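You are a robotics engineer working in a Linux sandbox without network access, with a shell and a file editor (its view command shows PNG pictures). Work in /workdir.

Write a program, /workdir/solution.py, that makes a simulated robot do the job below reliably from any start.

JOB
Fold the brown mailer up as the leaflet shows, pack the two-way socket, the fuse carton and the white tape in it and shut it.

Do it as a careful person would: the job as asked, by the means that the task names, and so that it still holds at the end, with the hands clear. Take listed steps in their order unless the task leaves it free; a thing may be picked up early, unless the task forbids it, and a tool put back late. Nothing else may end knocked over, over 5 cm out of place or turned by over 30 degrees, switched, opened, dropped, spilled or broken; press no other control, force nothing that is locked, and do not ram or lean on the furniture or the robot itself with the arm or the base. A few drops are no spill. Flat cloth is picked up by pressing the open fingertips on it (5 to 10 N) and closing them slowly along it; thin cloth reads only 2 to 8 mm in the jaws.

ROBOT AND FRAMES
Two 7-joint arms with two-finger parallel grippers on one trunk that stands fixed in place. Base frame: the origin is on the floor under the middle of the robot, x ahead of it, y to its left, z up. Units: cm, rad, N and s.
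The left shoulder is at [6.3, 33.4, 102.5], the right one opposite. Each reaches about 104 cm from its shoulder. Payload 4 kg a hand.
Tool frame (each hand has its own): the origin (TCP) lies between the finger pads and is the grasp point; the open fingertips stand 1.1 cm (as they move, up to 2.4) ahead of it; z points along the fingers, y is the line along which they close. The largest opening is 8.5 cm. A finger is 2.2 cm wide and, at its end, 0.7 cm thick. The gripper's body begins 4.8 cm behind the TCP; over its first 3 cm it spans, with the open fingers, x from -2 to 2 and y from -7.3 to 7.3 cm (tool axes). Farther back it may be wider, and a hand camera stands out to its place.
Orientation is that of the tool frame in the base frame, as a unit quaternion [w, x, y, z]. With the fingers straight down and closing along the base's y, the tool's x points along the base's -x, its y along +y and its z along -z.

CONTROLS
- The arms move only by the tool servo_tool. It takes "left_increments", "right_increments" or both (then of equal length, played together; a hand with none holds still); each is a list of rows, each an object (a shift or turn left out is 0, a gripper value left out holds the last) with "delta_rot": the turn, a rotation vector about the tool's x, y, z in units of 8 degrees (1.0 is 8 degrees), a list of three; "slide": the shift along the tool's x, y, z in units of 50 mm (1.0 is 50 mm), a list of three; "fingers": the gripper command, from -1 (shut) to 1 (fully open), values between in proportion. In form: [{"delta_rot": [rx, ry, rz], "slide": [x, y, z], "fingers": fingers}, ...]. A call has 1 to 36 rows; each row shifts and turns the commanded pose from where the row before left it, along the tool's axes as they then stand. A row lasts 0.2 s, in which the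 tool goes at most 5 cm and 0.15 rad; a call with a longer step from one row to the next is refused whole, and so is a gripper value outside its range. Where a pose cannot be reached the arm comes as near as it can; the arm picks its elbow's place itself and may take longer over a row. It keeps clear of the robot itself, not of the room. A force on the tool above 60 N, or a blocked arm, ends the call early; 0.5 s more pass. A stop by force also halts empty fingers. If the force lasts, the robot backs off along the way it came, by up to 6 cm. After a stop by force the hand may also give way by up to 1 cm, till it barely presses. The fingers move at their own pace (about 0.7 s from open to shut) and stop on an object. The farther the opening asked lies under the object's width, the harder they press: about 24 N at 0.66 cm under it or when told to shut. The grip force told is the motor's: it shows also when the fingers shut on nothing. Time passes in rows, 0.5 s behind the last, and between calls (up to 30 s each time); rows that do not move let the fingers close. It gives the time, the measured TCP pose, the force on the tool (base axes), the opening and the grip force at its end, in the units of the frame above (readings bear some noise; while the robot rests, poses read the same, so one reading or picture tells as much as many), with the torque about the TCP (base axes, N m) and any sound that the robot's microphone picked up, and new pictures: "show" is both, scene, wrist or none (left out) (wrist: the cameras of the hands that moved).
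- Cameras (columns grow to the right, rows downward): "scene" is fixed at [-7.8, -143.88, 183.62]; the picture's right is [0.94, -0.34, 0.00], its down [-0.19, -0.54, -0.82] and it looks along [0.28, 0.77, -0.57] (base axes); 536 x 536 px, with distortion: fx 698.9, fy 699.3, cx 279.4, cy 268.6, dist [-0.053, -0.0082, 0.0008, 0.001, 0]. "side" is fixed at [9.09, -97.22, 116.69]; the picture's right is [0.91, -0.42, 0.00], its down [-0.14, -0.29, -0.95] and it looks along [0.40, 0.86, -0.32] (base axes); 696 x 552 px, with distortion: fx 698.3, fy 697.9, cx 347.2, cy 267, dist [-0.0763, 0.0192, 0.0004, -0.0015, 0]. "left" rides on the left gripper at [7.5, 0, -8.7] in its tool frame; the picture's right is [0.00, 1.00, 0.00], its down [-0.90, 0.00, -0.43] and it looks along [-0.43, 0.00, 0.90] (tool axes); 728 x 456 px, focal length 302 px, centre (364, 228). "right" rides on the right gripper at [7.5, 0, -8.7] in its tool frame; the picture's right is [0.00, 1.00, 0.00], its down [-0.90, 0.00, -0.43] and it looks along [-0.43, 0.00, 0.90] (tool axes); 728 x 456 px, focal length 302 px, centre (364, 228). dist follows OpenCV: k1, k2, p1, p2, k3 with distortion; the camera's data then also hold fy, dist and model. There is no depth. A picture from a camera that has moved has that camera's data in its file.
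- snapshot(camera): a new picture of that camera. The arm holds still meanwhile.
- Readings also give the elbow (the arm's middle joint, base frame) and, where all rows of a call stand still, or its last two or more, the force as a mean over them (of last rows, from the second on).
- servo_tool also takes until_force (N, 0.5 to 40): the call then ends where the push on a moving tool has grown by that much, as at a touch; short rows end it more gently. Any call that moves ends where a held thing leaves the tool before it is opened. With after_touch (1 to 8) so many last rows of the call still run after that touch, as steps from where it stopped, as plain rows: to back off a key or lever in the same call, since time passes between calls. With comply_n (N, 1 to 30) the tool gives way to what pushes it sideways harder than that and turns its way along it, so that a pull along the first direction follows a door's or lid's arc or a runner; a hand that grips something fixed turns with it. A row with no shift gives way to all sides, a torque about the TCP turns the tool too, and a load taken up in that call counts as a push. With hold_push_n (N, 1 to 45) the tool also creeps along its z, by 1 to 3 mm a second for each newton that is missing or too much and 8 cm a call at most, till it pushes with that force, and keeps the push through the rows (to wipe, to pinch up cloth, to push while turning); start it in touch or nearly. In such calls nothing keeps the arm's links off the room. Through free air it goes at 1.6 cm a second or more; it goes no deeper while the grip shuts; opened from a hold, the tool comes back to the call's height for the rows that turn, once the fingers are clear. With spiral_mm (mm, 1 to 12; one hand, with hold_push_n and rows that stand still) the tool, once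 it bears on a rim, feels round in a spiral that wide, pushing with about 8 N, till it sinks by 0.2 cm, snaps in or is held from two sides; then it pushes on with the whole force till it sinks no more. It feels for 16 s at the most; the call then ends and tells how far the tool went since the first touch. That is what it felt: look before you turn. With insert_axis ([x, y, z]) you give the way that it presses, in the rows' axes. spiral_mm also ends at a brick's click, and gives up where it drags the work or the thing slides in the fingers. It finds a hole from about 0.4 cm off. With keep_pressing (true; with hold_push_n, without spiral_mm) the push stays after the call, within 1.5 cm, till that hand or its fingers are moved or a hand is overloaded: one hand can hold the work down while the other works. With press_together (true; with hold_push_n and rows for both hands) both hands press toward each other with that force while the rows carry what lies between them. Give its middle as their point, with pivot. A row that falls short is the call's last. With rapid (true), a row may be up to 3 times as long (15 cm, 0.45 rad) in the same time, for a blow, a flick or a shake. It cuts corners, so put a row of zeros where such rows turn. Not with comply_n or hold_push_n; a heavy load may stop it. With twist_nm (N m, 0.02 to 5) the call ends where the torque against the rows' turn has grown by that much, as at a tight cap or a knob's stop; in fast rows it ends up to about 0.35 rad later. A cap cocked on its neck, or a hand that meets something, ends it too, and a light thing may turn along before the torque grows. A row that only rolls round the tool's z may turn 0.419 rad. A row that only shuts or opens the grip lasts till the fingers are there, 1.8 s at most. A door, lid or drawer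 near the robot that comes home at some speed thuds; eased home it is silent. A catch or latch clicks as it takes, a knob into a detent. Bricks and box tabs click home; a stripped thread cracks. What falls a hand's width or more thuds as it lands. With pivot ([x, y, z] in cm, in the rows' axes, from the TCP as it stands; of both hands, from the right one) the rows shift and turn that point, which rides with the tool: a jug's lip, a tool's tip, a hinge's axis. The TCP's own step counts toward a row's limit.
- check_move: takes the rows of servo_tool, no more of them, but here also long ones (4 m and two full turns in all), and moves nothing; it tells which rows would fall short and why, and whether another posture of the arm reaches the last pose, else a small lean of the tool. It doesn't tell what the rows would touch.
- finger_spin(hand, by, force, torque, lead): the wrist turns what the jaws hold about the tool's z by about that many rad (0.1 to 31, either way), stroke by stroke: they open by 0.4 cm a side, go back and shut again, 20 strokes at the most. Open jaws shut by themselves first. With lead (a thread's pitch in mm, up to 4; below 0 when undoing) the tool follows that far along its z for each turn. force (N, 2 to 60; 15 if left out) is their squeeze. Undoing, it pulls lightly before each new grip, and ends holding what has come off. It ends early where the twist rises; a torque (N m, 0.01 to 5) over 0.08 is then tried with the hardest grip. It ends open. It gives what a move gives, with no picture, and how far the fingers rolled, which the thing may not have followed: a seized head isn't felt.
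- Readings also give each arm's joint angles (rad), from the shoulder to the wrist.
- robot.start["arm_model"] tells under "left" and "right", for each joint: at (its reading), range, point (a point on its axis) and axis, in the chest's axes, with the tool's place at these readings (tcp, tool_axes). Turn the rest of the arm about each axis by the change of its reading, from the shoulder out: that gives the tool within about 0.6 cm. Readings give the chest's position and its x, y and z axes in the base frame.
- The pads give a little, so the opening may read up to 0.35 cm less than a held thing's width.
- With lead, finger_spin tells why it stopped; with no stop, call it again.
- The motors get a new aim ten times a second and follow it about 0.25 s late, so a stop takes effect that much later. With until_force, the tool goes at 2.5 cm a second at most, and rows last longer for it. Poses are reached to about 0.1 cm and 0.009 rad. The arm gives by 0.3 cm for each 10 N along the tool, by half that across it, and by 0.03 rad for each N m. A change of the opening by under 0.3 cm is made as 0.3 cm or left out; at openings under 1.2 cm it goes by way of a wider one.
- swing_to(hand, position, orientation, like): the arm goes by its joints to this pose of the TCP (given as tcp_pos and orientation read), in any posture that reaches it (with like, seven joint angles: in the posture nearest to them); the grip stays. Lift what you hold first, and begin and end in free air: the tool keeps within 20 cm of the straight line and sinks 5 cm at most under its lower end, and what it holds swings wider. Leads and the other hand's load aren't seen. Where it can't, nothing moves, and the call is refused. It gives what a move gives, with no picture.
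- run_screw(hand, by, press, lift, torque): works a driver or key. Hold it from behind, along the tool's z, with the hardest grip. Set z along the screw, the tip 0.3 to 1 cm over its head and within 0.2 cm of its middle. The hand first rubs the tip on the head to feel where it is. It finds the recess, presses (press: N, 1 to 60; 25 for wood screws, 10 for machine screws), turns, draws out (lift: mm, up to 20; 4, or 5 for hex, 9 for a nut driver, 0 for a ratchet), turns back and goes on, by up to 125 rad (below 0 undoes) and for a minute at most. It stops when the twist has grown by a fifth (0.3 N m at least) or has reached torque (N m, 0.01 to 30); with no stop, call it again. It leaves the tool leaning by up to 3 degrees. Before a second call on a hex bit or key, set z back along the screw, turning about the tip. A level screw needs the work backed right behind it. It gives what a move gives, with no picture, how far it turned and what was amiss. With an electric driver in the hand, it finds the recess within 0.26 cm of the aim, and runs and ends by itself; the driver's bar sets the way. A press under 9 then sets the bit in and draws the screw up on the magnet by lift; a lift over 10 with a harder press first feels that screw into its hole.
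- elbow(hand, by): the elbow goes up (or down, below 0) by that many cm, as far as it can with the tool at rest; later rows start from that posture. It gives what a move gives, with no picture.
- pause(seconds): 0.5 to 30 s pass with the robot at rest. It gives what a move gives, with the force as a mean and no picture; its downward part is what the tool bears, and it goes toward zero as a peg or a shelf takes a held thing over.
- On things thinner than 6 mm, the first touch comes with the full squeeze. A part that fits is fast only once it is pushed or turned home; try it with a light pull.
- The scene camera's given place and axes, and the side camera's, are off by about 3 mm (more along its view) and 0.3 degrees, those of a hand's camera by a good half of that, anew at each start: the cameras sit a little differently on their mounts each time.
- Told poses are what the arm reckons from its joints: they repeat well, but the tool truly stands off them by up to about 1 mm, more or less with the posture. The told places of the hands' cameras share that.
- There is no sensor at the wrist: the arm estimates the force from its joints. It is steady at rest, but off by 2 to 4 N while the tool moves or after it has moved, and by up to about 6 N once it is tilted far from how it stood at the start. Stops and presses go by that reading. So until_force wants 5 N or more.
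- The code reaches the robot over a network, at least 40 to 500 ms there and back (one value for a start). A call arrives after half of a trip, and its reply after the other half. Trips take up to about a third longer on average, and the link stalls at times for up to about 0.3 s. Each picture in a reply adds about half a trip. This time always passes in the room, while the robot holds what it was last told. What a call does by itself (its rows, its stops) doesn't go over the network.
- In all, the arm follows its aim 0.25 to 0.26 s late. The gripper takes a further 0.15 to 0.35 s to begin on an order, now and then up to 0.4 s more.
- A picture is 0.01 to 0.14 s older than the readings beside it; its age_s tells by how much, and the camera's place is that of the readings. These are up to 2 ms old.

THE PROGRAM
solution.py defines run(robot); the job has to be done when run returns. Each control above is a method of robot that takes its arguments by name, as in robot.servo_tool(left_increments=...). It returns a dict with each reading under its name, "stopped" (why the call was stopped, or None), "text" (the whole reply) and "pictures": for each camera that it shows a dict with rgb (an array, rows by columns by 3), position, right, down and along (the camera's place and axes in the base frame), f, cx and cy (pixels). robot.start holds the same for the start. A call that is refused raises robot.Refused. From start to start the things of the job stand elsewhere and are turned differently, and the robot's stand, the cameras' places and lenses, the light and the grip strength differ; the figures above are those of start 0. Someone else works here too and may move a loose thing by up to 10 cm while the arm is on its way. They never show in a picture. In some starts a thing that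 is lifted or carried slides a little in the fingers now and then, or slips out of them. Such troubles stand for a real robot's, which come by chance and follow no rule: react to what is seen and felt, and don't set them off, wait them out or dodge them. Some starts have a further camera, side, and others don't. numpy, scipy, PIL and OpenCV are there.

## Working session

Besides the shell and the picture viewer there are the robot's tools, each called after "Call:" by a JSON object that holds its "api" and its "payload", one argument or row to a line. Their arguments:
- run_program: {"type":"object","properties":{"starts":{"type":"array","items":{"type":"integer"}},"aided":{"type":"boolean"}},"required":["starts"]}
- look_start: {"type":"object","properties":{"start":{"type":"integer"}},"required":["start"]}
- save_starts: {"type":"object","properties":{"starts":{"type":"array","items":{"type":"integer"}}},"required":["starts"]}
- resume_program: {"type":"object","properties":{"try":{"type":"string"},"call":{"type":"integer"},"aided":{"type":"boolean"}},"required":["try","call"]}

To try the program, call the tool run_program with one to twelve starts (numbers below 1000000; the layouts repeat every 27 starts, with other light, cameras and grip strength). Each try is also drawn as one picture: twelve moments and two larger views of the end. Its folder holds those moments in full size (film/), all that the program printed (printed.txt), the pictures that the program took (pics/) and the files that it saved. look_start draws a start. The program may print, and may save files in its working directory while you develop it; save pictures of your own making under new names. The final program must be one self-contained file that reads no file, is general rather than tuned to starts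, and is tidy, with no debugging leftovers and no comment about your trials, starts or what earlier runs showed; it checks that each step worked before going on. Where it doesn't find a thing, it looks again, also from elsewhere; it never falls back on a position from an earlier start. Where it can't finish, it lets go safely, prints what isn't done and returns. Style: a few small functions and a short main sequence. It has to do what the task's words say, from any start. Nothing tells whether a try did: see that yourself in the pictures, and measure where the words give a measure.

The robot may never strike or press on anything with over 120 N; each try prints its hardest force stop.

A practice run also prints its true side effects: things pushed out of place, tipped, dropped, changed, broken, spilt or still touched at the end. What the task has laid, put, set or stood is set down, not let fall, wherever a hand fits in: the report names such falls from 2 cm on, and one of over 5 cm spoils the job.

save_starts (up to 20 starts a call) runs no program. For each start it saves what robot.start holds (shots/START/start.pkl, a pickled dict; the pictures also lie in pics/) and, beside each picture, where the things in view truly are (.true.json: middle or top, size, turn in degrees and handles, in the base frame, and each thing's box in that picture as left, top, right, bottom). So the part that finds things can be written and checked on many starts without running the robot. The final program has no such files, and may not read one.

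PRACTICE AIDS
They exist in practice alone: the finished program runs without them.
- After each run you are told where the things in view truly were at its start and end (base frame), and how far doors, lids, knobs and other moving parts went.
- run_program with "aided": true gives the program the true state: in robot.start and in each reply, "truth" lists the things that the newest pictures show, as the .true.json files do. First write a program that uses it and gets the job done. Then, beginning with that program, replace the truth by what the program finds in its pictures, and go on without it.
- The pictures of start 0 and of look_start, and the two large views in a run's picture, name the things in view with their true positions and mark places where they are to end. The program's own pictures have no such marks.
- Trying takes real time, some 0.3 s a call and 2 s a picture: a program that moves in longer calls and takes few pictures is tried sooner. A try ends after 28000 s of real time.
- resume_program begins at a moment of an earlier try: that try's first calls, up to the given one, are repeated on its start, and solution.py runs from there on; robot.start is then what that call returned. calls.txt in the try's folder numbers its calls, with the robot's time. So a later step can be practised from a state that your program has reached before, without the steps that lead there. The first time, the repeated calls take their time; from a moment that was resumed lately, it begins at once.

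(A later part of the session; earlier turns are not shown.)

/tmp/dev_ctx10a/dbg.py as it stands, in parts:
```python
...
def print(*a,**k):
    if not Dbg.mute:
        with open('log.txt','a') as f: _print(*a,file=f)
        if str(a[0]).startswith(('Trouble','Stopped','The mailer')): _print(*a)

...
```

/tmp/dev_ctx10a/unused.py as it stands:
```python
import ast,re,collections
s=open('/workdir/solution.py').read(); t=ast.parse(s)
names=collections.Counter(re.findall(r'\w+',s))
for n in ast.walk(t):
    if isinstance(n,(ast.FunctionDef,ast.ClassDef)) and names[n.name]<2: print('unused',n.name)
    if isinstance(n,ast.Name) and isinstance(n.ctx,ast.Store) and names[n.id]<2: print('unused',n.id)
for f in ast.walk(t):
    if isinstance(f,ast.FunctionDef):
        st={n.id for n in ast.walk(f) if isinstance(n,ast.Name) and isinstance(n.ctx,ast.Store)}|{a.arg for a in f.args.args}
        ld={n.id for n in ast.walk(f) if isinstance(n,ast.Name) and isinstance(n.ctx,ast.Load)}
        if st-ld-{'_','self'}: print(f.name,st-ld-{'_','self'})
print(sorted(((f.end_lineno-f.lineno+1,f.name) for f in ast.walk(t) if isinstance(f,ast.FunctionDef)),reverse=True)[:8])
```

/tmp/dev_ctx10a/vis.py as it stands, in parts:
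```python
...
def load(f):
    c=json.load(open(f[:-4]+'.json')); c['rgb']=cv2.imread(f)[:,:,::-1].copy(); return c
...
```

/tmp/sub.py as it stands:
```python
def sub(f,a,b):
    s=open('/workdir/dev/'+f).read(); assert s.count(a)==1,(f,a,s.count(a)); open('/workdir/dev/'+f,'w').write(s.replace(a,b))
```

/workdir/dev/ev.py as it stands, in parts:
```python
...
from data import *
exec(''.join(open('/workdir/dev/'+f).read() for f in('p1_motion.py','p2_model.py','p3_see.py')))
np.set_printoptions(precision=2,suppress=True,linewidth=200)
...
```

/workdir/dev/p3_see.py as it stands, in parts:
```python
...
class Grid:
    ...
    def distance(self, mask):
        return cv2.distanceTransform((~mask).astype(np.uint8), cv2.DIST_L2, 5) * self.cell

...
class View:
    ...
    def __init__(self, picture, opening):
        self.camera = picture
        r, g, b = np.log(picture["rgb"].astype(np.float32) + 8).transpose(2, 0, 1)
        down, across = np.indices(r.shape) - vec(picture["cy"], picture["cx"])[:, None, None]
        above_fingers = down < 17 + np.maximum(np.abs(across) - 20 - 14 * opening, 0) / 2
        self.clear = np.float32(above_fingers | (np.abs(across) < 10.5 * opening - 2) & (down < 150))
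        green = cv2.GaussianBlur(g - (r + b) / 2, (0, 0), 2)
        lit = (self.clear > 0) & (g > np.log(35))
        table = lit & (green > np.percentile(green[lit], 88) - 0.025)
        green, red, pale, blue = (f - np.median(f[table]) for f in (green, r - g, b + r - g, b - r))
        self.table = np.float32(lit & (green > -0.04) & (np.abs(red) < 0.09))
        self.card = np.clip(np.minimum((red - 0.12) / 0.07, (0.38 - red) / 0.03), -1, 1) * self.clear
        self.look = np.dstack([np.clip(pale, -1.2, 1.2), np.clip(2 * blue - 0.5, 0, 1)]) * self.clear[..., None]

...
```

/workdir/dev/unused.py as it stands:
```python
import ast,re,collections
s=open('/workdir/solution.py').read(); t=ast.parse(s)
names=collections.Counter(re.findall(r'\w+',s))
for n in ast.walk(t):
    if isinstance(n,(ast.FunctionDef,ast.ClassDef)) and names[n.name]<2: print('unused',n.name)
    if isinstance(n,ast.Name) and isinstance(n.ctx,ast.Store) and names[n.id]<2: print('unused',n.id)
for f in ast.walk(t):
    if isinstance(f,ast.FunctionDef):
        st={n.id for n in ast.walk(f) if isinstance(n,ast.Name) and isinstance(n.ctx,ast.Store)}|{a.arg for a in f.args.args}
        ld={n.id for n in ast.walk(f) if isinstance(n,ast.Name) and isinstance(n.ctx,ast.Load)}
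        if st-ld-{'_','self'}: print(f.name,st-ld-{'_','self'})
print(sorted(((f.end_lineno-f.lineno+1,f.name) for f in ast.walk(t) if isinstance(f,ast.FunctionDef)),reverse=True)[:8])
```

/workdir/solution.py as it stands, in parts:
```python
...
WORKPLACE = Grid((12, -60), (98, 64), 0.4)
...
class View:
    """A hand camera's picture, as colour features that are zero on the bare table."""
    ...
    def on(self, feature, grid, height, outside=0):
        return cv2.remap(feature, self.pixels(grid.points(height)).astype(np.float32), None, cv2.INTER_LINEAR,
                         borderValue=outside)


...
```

View /tmp/o.png

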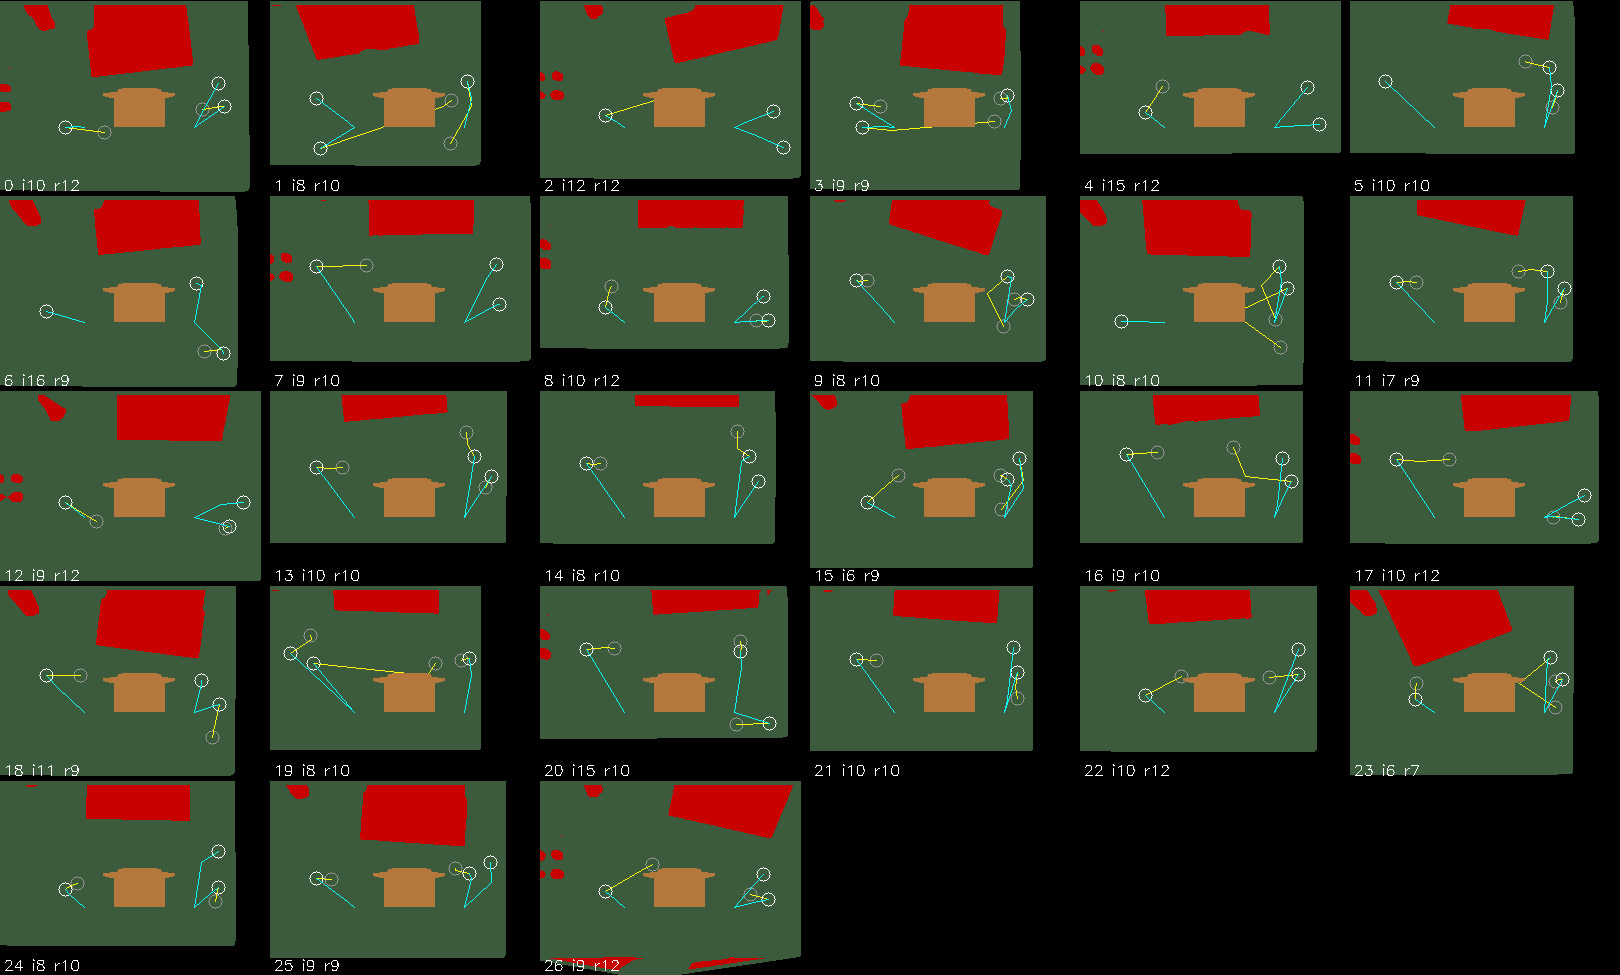

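```bash
cd /workdir; cat > /tmp/c.py <<'E'
import sys,glob,os; sys.path.insert(0,'/workdir')
import json, numpy as np, cv2
from solution import *
def pic(p):
    c=json.load(open(p+'.json')); c={k:np.array(v) if isinstance(v,list) else v for k,v in c.items()}; c['rgb']=cv2.imread(p+'.png')[...,::-1]; return c
d='/workdir/runs/068_start107/pics/'; grid=WORKPLACE
V=[View(pic(d+n),0.) for n in('007_right','008_left','010_right','011_left')]
row=[]
for v in V[:2]:
    im=np.uint8(v.on(np.float32(v.camera['rgb'][...,::-1]),grid,0)); t=cv2.blur(v.on(v.table,grid,0),(3,3))>0.5
    row+= [im[::-1,::-1], np.dstack([np.uint8(t)*200]*3)[::-1,::-1]]
cv2.imwrite('/tmp/o.png',np.vstack([np.hstack(row),cv2.resize(np.hstack([v.camera['rgb'][...,::-1] for v in V[:2]]),(1240,388))]))
E
python3 /tmp/c.py
```

```text
(no output)
```

View /tmp/o.png

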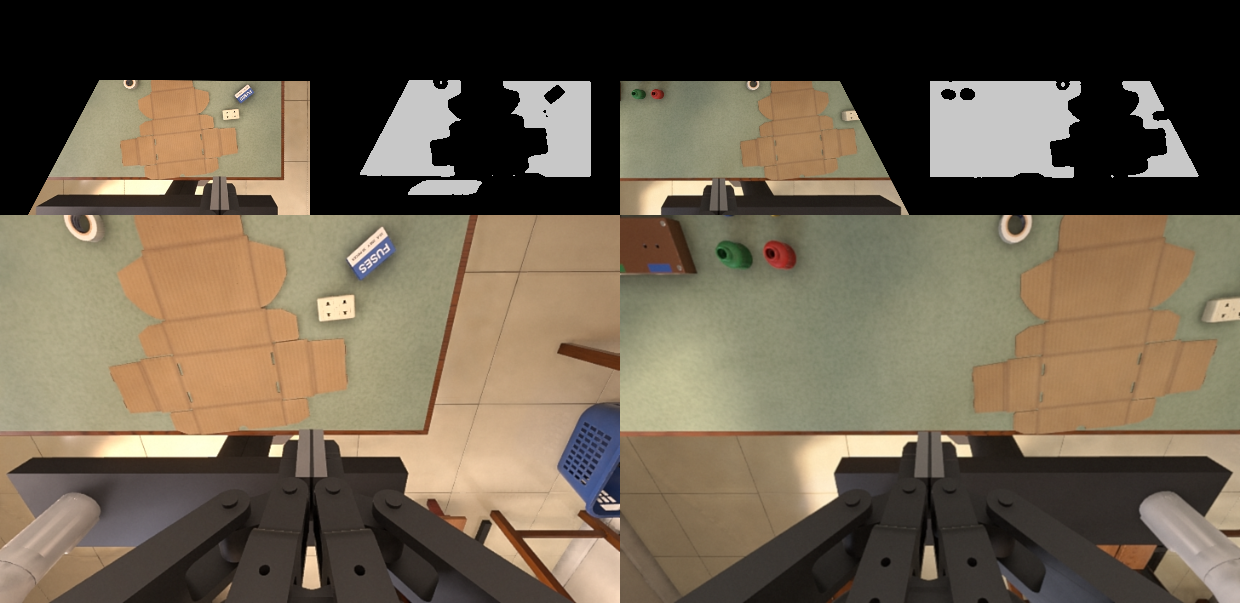

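```bash
cd /workdir; python3 - <<'E'
exec(open('/tmp/sub.py').read())
sub('p3_see.py','''        lit = (self.clear > 0) & (g > np.log(35))
''','''        lit = (self.clear > 0) & (g > np.log(35)) & (r < np.log(250))
''')
E
dev/final; cat > /tmp/c.py <<'E'
import sys,glob,os; sys.path.insert(0,'/workdir'); sys.path.insert(0,'/tmp')
import json, numpy as np, cv2, pickle
from solution import *
import solution_070 as O
def pic(p):
    c=json.load(open(p+'.json')); c={k:np.array(v) if isinstance(v,list) else v for k,v in c.items()}; c['rgb']=cv2.imread(p+'.png')[...,::-1]; return c
grid=WORKPLACE; seen=set(); SC=pickle.load(open('/tmp/scenes.pkl','rb')); o=[]
for d in sorted(glob.glob('/workdir/runs/0[4-9]*_start*'))[::-1]:
    s=int(d.split('start')[-1]); names=[d+'/pics/'+n for n in('007_right','008_left','010_right','011_left')]
    if s in seen or not all(os.path.exists(n+'.png') for n in names): continue
    P=[pic(n) for n in names]
    if abs(P[0]['position'][2]-121)>1: continue
    seen.add(s); ins=SC[s%27].inside if s%27!=26 else SC[25].inside; r=[]
    for V in(O.View,View):
        bare=np.max([cv2.blur(v.on(v.table,grid,0),(3,3)) for v in [V(p,0.) for p in P]],0)>0.5
        bare=grid.distance(grid.distance(~bare)>1)<1.1
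        r+=[int((bare&(grid.distance(ins>0)>1.5)&(grid.x<37)&(grid.y>-30)).sum()*.16),int((bare&(ins>0)).sum()*.16)]
    if r[0]>5 or r[2]>5 or r[1]-r[3]>5: o.append(f'{s}: floor {r[0]}->{r[2]} table lost {r[1]-r[3]}')
print(len(seen),*o,sep=' | ')
E
python3 /tmp/c.py
```

```text
62 | 2: floor 6->0 table lost 24 | 11: floor 0->0 table lost 8 | 130: floor 0->0 table lost 21 | 126: floor 0->0 table lost 10 | 110: floor 24->0 table lost 0 | 109: floor 0->0 table lost 6 | 107: floor 143->0 table lost 18 | 105: floor 24->0 table lost 1 | 103: floor 0->0 table lost 24 | 40: floor 26->0 table lost 0 | 37: floor 0->0 table lost 15 | 35: floor 250->0 table lost 0
```

```bash
cd /workdir; cat > /tmp/d.py <<'E'
exec(open('/tmp/c.py').read().split("for d in sorted")[0])
ims=[]
for s in(2,130,103,107,37,126):
    d=sorted(glob.glob(f'/workdir/runs/0[4-9]*_start{s}'))[-1]; P=[pic(d+'/pics/'+n) for n in('007_right','008_left','010_right','011_left')]; B=[]
    for V in(O.View,View):
        vs=[V(p,0.) for p in P]; bare=np.max([cv2.blur(v.on(v.table,grid,0),(3,3)) for v in vs],0)>0.5; B.append(grid.distance(grid.distance(~bare)>1)<1.1)
    im=np.uint8(np.max([v.on(np.float32(v.camera['rgb'][...,::-1])*v.clear[...,None],grid,0) for v in vs],0)); im[B[0]&~B[1]]=(255,0,255); ims.append(im[::-1,::-1])
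cv2.imwrite('/tmp/o.png',np.vstack([np.hstack(ims[:3]),np.hstack(ims[3:])]))
E
python3 /tmp/d.py
```

```text
(no output)
```

View /tmp/o.png

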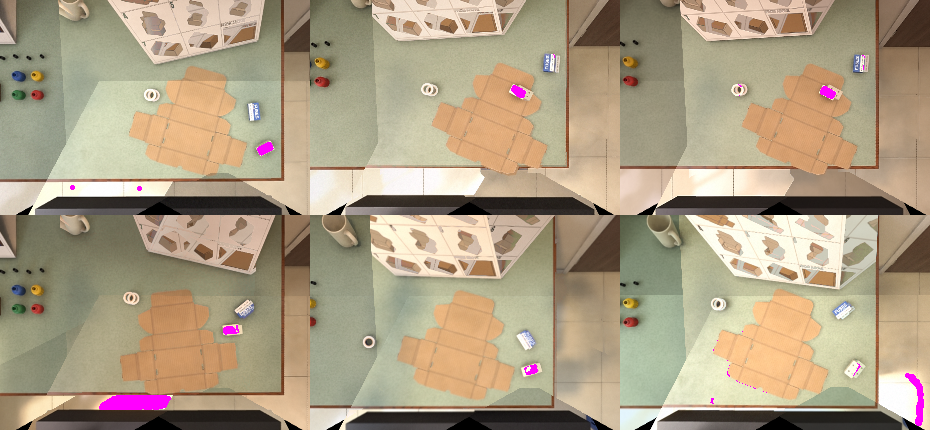

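```bash
cd /workdir; python3 - <<'E'
exec(open('/tmp/sub.py').read())
sub('p3_see.py','''& (r < np.log(250))
''','''& (picture["rgb"][..., 0] < 252)
''')
E
dev/final; python3 /tmp/c.py; dev/all slip.py
```

```text
62 | 2: floor 6->0 table lost 23 | 11: floor 0->0 table lost 7 | 130: floor 0->0 table lost 21 | 110: floor 24->0 table lost 0 | 109: floor 0->0 table lost 6 | 107: floor 143->0 table lost 17 | 105: floor 24->0 table lost 1 | 103: floor 0->0 table lost 24 | 40: floor 26->0 table lost 0 | 37: floor 0->0 table lost 15 | 35: floor 250->0 table lost 0
```

Call:
{"api": "run_program", "payload": {
  "starts": [2,23,10,15],
  "aided": true
}}

```text
start 2: the program ran to its end; ended at 1816 s after 710 calls; force stops 0; side effects: none; picture: runs/074_start2/film.png
truly, at the start (base frame, cm): brown mailer middle [42.0, -11.4, 72.1], turned -106.0 degrees; two-way socket middle [38.9, -41.6, 73.0], turned 117.0 degrees; brown mailer inside top [42.4, -11.6, 72.3], turned -106.0 degrees; fuse carton middle [53.1, -37.4, 72.9], turned -174.0 degrees; white tape middle [59.7, 2.7, 72.9], turned -115.0 degrees; brown mailer left front ear middle [37.0, 2.5, 72.1], turned to -0.0 degrees (shut 90.0, open 0.0); brown mailer right lid wing middle [55.8, -26.9, 72.1], turned to 0.0 degrees (shut 90.0, open 0.0); brown mailer front wall middle [33.6, -9.0, 72.1], turned to 0.0 degrees (shut 90.0, open 0.0); brown mailer left outer wall middle [45.6, 1.0, 72.1], turned to -0.0 degrees (shut 90.0, open 0.0); brown mailer left wall top middle [46.6, 4.4, 72.1], turned to 0.0 degrees (shut 90.0, open 0.0); brown mailer right back ear middle [47.0, -25.4, 72.1], turned to 0.0 degrees (shut 90.0, open 0.0); brown mailer left inner wall middle [47.5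, 7.7, 72.1], turned to 0.0 degrees (shut 90.0, open 0.0); brown mailer right inner wall middle [36.5, -30.6, 72.1], turned to 0.0 degrees (shut 90.0, open 0.0); brown mailer left back ear middle [53.7, -2.3, 72.1], turned to 0.0 degrees (shut 90.0, open 0.0); brown mailer right wall top middle [37.5, -27.3, 72.1], turned to 0.0 degrees (shut 90.0, open 0.0); brown mailer back wall middle [50.5, -13.9, 72.1], turned to -0.0 degrees (shut 90.0, open 0.0)
truly, at the end (base frame, cm): brown mailer middle [53.1, -0.9, 72.1], turned -90.0 degrees; two-way socket middle [53.4, -6.7, 73.3], turned -1.0 degrees; brown mailer inside top [53.5, -0.9, 72.3], turned -90.0 degrees; fuse carton middle [53.4, 4.7, 73.2], turned 1.0 degrees; white tape middle [53.2, -0.9, 73.2], turned 72.0 degrees; red plug shell middle [59.9, 47.9, 74.2], turned -90.0 degrees; green plug shell middle [59.8, 55.2, 74.2], turned -50.0 degrees; yellow plug shell middle [67.1, 47.9, 74.2], turned -70.0 degrees; blue plug shell middle [67.1, 55.2, 74.2], turned -30.0 degrees
truly, parts that move: brown mailer left front ear turns from 90 (shut) to 0 (open) degrees: -0 at the start, -40.7 to 150.9 on the way, 89.5 at the end; brown mailer right lid wing turns from 90 (shut) to 0 (open) degrees: 0 at the start, 0 to 157.3 on the way, 91.8 at the end; brown mailer front wall turns from 90 (shut) to 0 (open) degrees: 0 at the start, 0 to 150 on the way, 89.2 at the end; brown mailer left outer wall turns from 90 (shut) to 0 (open) degrees: -0 at the start, -0 to 90.5 on the way, 89.6 at the end; brown mailer left wall top turns from 90 (shut) to 0 (open) degrees: 0 at the start, 0 to 94 on the way, 90.8 at the end; brown mailer right back ear turns from 90 (shut) to 0 (open) degrees: 0 at the start, -50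 to 142.1 on the way, 89.5 at the end; brown mailer left inner wall turns from 90 (shut) to 0 (open) degrees: 0 at the start, 0 to 139.4 on the way, 88.6 at the end; brown mailer right inner wall turns from 90 (shut) to 0 (open) degrees: 0 at the start, 0 to 139.4 on the way, 87.6 at the end
The mailer is folded, packed and shut.

start 23: the program ran to its end; ended at 1769 s after 727 calls; force stops 0; side effects: none; picture: runs/074_start23/film.png
truly, at the start (base frame, cm): brown mailer middle [45.9, 3.8, 72.2], turned -131.0 degrees; two-way socket middle [48.7, -26.1, 73.0], turned -8.0 degrees; brown mailer inside top [46.2, 3.5, 72.3], turned -131.0 degrees; fuse carton middle [59.1, -26.4, 72.9], turned 39.0 degrees; white tape middle [58.3, 29.2, 72.9], turned 149.0 degrees; brown mailer left front ear middle [47.3, 18.5, 72.2], turned to -0.0 degrees (shut 90.0, open 0.0); brown mailer left wall top middle [56.8, 16.2, 72.2], turned to -0.0 degrees (shut 90.0, open 0.0); brown mailer left outer wall middle [54.5, 13.5, 72.2], turned to 0.0 degrees (shut 90.0, open 0.0); brown mailer left inner wall middle [59.0, 18.7, 72.2], turned to -0.0 degrees (shut 90.0, open 0.0); brown mailer front wall middle [39.3, 9.6, 72.2], turned to -0.0 degrees (shut 90.0, open 0.0); brown mailer right lid wing middle [51.8, -16.0, 72.2], turned to -0.0 degrees (shut 90.0, open 0.0); brown mailer left back ear middle [60.3, 7.1, 72.2], turned to -0.0 degrees (shut 90.0, open 0.0); brown mailer right back ear middle [44.5, -11.0, 72.2], turned to -0.0 degrees (shut 90.0, open 0.0); mailer leaflet middle [80.7, 13.5, 85.3], turned -70.0 degrees; brown mailer back wall middle [52.5, -2.0, 72.2], turned to 0.0 degrees (shut 90.0, open 0.0); brown mailer lid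 middle [59.0, -7.7, 72.2], turned to -0.0 degrees (shut 90.0, open 0.0)
truly, at the end (base frame, cm): brown mailer middle [53.0, -0.8, 72.1], turned -90.0 degrees; two-way socket middle [53.7, -6.8, 73.3], turned -180.0 degrees; brown mailer inside top [53.4, -0.8, 72.3], turned -90.0 degrees; fuse carton middle [53.9, 4.9, 73.2], turned 0.0 degrees; white tape middle [53.4, -0.7, 73.2], turned -132.0 degrees; red plug shell middle [54.8, 62.9, 74.2], turned -90.0 degrees; green plug shell middle [54.8, 70.2, 74.2], turned -50.0 degrees; yellow plug shell middle [62.1, 62.9, 74.2], turned -70.0 degrees
truly, parts that move: brown mailer left front ear turns from 90 (shut) to 0 (open) degrees: -0 at the start, -35.9 to 149.7 on the way, 89.5 at the end; brown mailer left wall top turns from 90 (shut) to 0 (open) degrees: -0 at the start, -0.1 to 92.5 on the way, 89.7 at the end; brown mailer left outer wall turns from 90 (shut) to 0 (open) degrees: 0 at the start, 0 to 90.5 on the way, 89.6 at the end; brown mailer left inner wall turns from 90 (shut) to 0 (open) degrees: -0 at the start, -0 to 130.5 on the way, 89.7 at the end; brown mailer front wall turns from 90 (shut) to 0 (open) degrees: -0 at the start, -0 to 148.9 on the way, 89.2 at the end; brown mailer right lid wing turns from 90 (shut) to 0 (open) degrees: -0 at the start, -0 to 156.1 on the way, 93.1 at the end; brown mailer left back ear turns from 90 (shut) to 0 (open) degrees: -0 at the start, -46.1 to 145.3 on the way, 89.5 at the end; brown mailer right back ear turns from 90 (shut) to 0 (open) degrees: -0 at the start, -46.1 to 143.6 on the way, 89.5 at the end
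The mailer is folded, packed and shut.

start 10: the program ran to its end; ended at 1729 s after 646 calls; force stops 0; side effects: none; picture: runs/074_start10/film.png
truly, at the start (base frame, cm): brown mailer middle [38.4, 5.2, 72.2], turned -106.0 degrees; two-way socket middle [36.6, -24.3, 73.0], turned 107.0 degrees; brown mailer inside top [38.8, 5.1, 72.3], turned -106.0 degrees; fuse carton middle [48.1, -22.6, 72.9], turned -148.0 degrees; white tape middle [47.1, 39.4, 72.9], turned -24.0 degrees; brown mailer left inner wall middle [43.9, 24.3, 72.2], turned to -0.0 degrees (shut 90.0, open 0.0); brown mailer left wall top middle [43.0, 21.0, 72.2], turned to -0.0 degrees (shut 90.0, open 0.0); brown mailer left back ear middle [50.1, 14.3, 72.2], turned to -0.0 degrees (shut 90.0, open 0.0); brown mailer left outer wall middle [42.0, 17.7, 72.2], turned to 0.0 degrees (shut 90.0, open 0.0); brown mailer left lid wing middle [58.3, 11.0, 72.2], turned to -0.0 degrees (shut 90.0, open 0.0); brown mailer right lid wing middle [52.2, -10.2, 72.2], turned to -0.0 degrees (shut 90.0, open 0.0); brown mailer left front ear middle [33.4, 19.1, 72.2], turned to -0.0 degrees (shut 90.0, open 0.0); brown mailer right back ear middle [43.5, -8.7, 72.2], turned to -0.0 degrees (shut 90.0, open 0.0); brown mailer lid middle [55.2, 0.4, 72.2], turned to -0.0 degrees (shut 90.0, open 0.0); brown mailer tuck flap middle [63.2, -1.9, 72.1], turned to 0.0 degrees (shut 90.0, open 0.0); brown mailer back wall middle [46.9, 2.7, 72.2], turned to 0.0 degrees (shut 90.0, open 0.0)
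truly, at the end (base frame, cm): brown mailer middle [53.0, -0.9, 72.1], turned -89.0 degrees; two-way socket middle [53.9, -6.9, 73.3], turned 0.0 degrees; brown mailer inside top [53.4, -0.9, 72.3], turned -89.0 degrees; fuse carton middle [53.5, 4.8, 73.2], turned 2.0 degrees; white tape middle [53.7, -0.9, 73.2], turned 60.0 degrees; red plug shell middle [54.8, 62.9, 74.2], turned -90.0 degrees; green plug shell middle [54.8, 70.2, 74.2], turned -50.0 degrees; yellow plug shell middle [62.1, 62.9, 74.2], turned -70.0 degrees
truly, parts that move: brown mailer left inner wall turns from 90 (shut) to 0 (open) degrees: -0 at the start, -0 to 140.7 on the way, 88.8 at the end; brown mailer left wall top turns from 90 (shut) to 0 (open) degrees: -0 at the start, -0.2 to 94 on the way, 90.5 at the end; brown mailer left back ear turns from 90 (shut) to 0 (open) degrees: -0 at the start, -46.3 to 150.5 on the way, 89.5 at the end; brown mailer left outer wall turns from 90 (shut) to 0 (open) degrees: 0 at the start, -0.1 to 90.5 on the way, 89.6 at the end; brown mailer left lid wing turns from 90 (shut) to 0 (open) degrees: -0 at the start, -21.2 to 155.4 on the way, 92.1 at the end; brown mailer right lid wing turns from 90 (shut) to 0 (open) degrees: -0 at the start, -0 to 159.6 on the way, 92.8 at the end; brown mailer left front ear turns from 90 (shut) to 0 (open) degrees: -0 at the start, -44 to 151.3 on the way, 89.5 at the end; brown mailer right back ear turns from 90 (shut) to 0 (open) degrees: -0 at the start, -46.3 to 142.6 on the way, 89.5 at the end
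The mailer is folded, packed and shut.

start 15: the program ran to its end; ended at 1784 s after 717 calls; force stops 0; side effects: none; picture: runs/074_start15/film.png
truly, at the start (base frame, cm): brown mailer middle [41.9, 7.4, 72.2], turned -107.0 degrees; two-way socket middle [50.0, -20.6, 73.0], turned -155.0 degrees; brown mailer inside top [42.3, 7.2, 72.3], turned -107.0 degrees; fuse carton middle [63.7, -20.3, 72.9], turned 155.0 degrees; white tape middle [63.8, 20.4, 72.9], turned -147.0 degrees; brown mailer right lid wing middle [55.3, -8.4, 72.2], turned to -0.0 degrees (shut 90.0, open 0.0); brown mailer left wall top middle [46.8, 23.1, 72.2], turned to -0.0 degrees (shut 90.0, open 0.0); brown mailer left inner wall middle [47.8, 26.4, 72.2], turned to -0.0 degrees (shut 90.0, open 0.0); brown mailer right back ear middle [46.6, -6.7, 72.2], turned to -0.0 degrees (shut 90.0, open 0.0); brown mailer left outer wall middle [45.7, 19.8, 72.2], turned to 0.0 degrees (shut 90.0, open 0.0); brown mailer left back ear middle [53.7, 16.3, 72.2], turned to -0.0 degrees (shut 90.0, open 0.0); brown mailer left front ear middle [37.1, 21.4, 72.2], turned to -0.0 degrees (shut 90.0, open 0.0); brown mailer right inner wall middle [36.0, -11.7, 72.2], turned to -0.0 degrees (shut 90.0, open 0.0); brown mailer tuck flap middle [66.5, -0.3, 72.1], turned to 0.0 degrees (shut 90.0, open 0.0); brown mailer right wall top middle [37.0, -8.4, 72.2], turned to -0.0 degrees (shut 90.0, open 0.0); brown mailer lid middle [58.5, 2.2, 72.2], turned to -0.0 degrees (shut 90.0, open 0.0)
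truly, at the end (base frame, cm): brown mailer middle [53.1, -0.3, 72.1], turned -90.0 degrees; two-way socket middle [53.5, -6.2, 73.3], turned 180.0 degrees; brown mailer inside top [53.5, -0.3, 72.3], turned -90.0 degrees; fuse carton middle [53.4, 5.5, 73.2], turned -179.0 degrees; white tape middle [53.6, -0.3, 73.2], turned -172.0 degrees
truly, parts that move: brown mailer right lid wing turns from 90 (shut) to 0 (open) degrees: -0 at the start, -0 to 156.8 on the way, 92.2 at the end; brown mailer left wall top turns from 90 (shut) to 0 (open) degrees: -0 at the start, -0 to 91.2 on the way, 88.6 at the end; brown mailer left inner wall turns from 90 (shut) to 0 (open) degrees: -0 at the start, -0 to 140.9 on the way, 90.7 at the end; brown mailer right back ear turns from 90 (shut) to 0 (open) degrees: -0 at the start, -47.3 to 145.5 on the way, 89.5 at the end; brown mailer left outer wall turns from 90 (shut) to 0 (open) degrees: 0 at the start, 0 to 90.6 on the way, 89.6 at the end; brown mailer left back ear turns from 90 (shut) to 0 (open) degrees: -0 at the start, -47.3 to 143.3 on the way, 89.5 at the end; brown mailer left front ear turns from 90 (shut) to 0 (open) degrees: -0 at the start, -45.7 to 149.3 on the way, 89.5 at the end; brown mailer right inner wall turns from 90 (shut) to 0 (open) degrees: -0 at the start, -0 to 139.9 on the way, 88.2 at the end
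The mailer is folded, packed and shut.
```

```bash
cd /workdir; dev/final; cat > dev/sl <<'E'
#!/bin/bash
for d in /workdir/runs/$1*; do echo "== $(basename $d)"; grep -E "TEST DROP|Trouble|FAILED|Stopped|BAD|pick .*False|shut\.$|left the tool|as much as" $d/log.txt | sed -E "s/ M\(.*//; s/two-way //; s/fuse //; s/white //; s/ e\(.*//; s/TEST DROP //; s/[0-9]+ of [0-9]+//; s/\.[0-9]+//g; s/[()']//g" | cut -c1-70 | tr '\n' ';'; echo; done
E
chmod +x dev/sl; dev/sl 074
```

```text
== 074_start10
#336 socket, True  [41, -12, 77];#376 socket, True  [43, -18, 77];#459 tape, True  [41, -0, 78];#498 tape, True  [46, -22, 77];The mailer is folded, packed and shut.;
== 074_start15
#23 socket, False  [68, -28, 77];#67 tape, False  [62, 21, 78];#379 socket, True  [47, -21, 77];  !! ["stopped in row 6 right hand: the force on the tool changed by a;#445 carton, True  [58, -30, 75];#460 carton, True  [47, -22, 77];#529 tape, True  [47, 21, 78];#569 tape, True  [41, 2, 78];The mailer is folded, packed and shut.;
== 074_start2
#319 socket, True  [39, -31, 77];#356 socket, True  [39, -31, 77];#398 carton, True  [47, -22, 77];#438 carton, True  [47, -22, 77];  !! [stopped in row 8 right hand: the held thing left the tool; the c;  !! [stopped in row 36 right hand: the held thing left the tool; the ;#613 LOOK BAD lid:9 tuck:29 0 fit ;The mailer is folded, packed and shut.;
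== 074_start23
#23 socket, False  [60, -16, 77];#89 tape, False  [53, 29, 78];#401 socket, True  [47, -22, 77];#441 socket, True  [47, -22, 77];#509 carton, True  [46, -22, 77];#578 tape, True  [47, 21, 78];The mailer is folded, packed and shut.;
```

```bash
cd /workdir; ls; cp solution.py /tmp/sol_before.py; dev/final; cmp solution.py /tmp/sol_before.py && echo same; wc solution.py; python3 dev/unused.py
```

```text
__pycache__
dev
pics
runs
shots
solution.py
start0
same
 1388  7975 63455 solution.py
unused run
[(29, 'shut_lid'), (28, 'pick'), (28, 'move'), (26, 'fold_side'), (24, 'lay_out'), (22, 'fold_back'), (21, 'roll_side'), (21, 'make_panels')]
```

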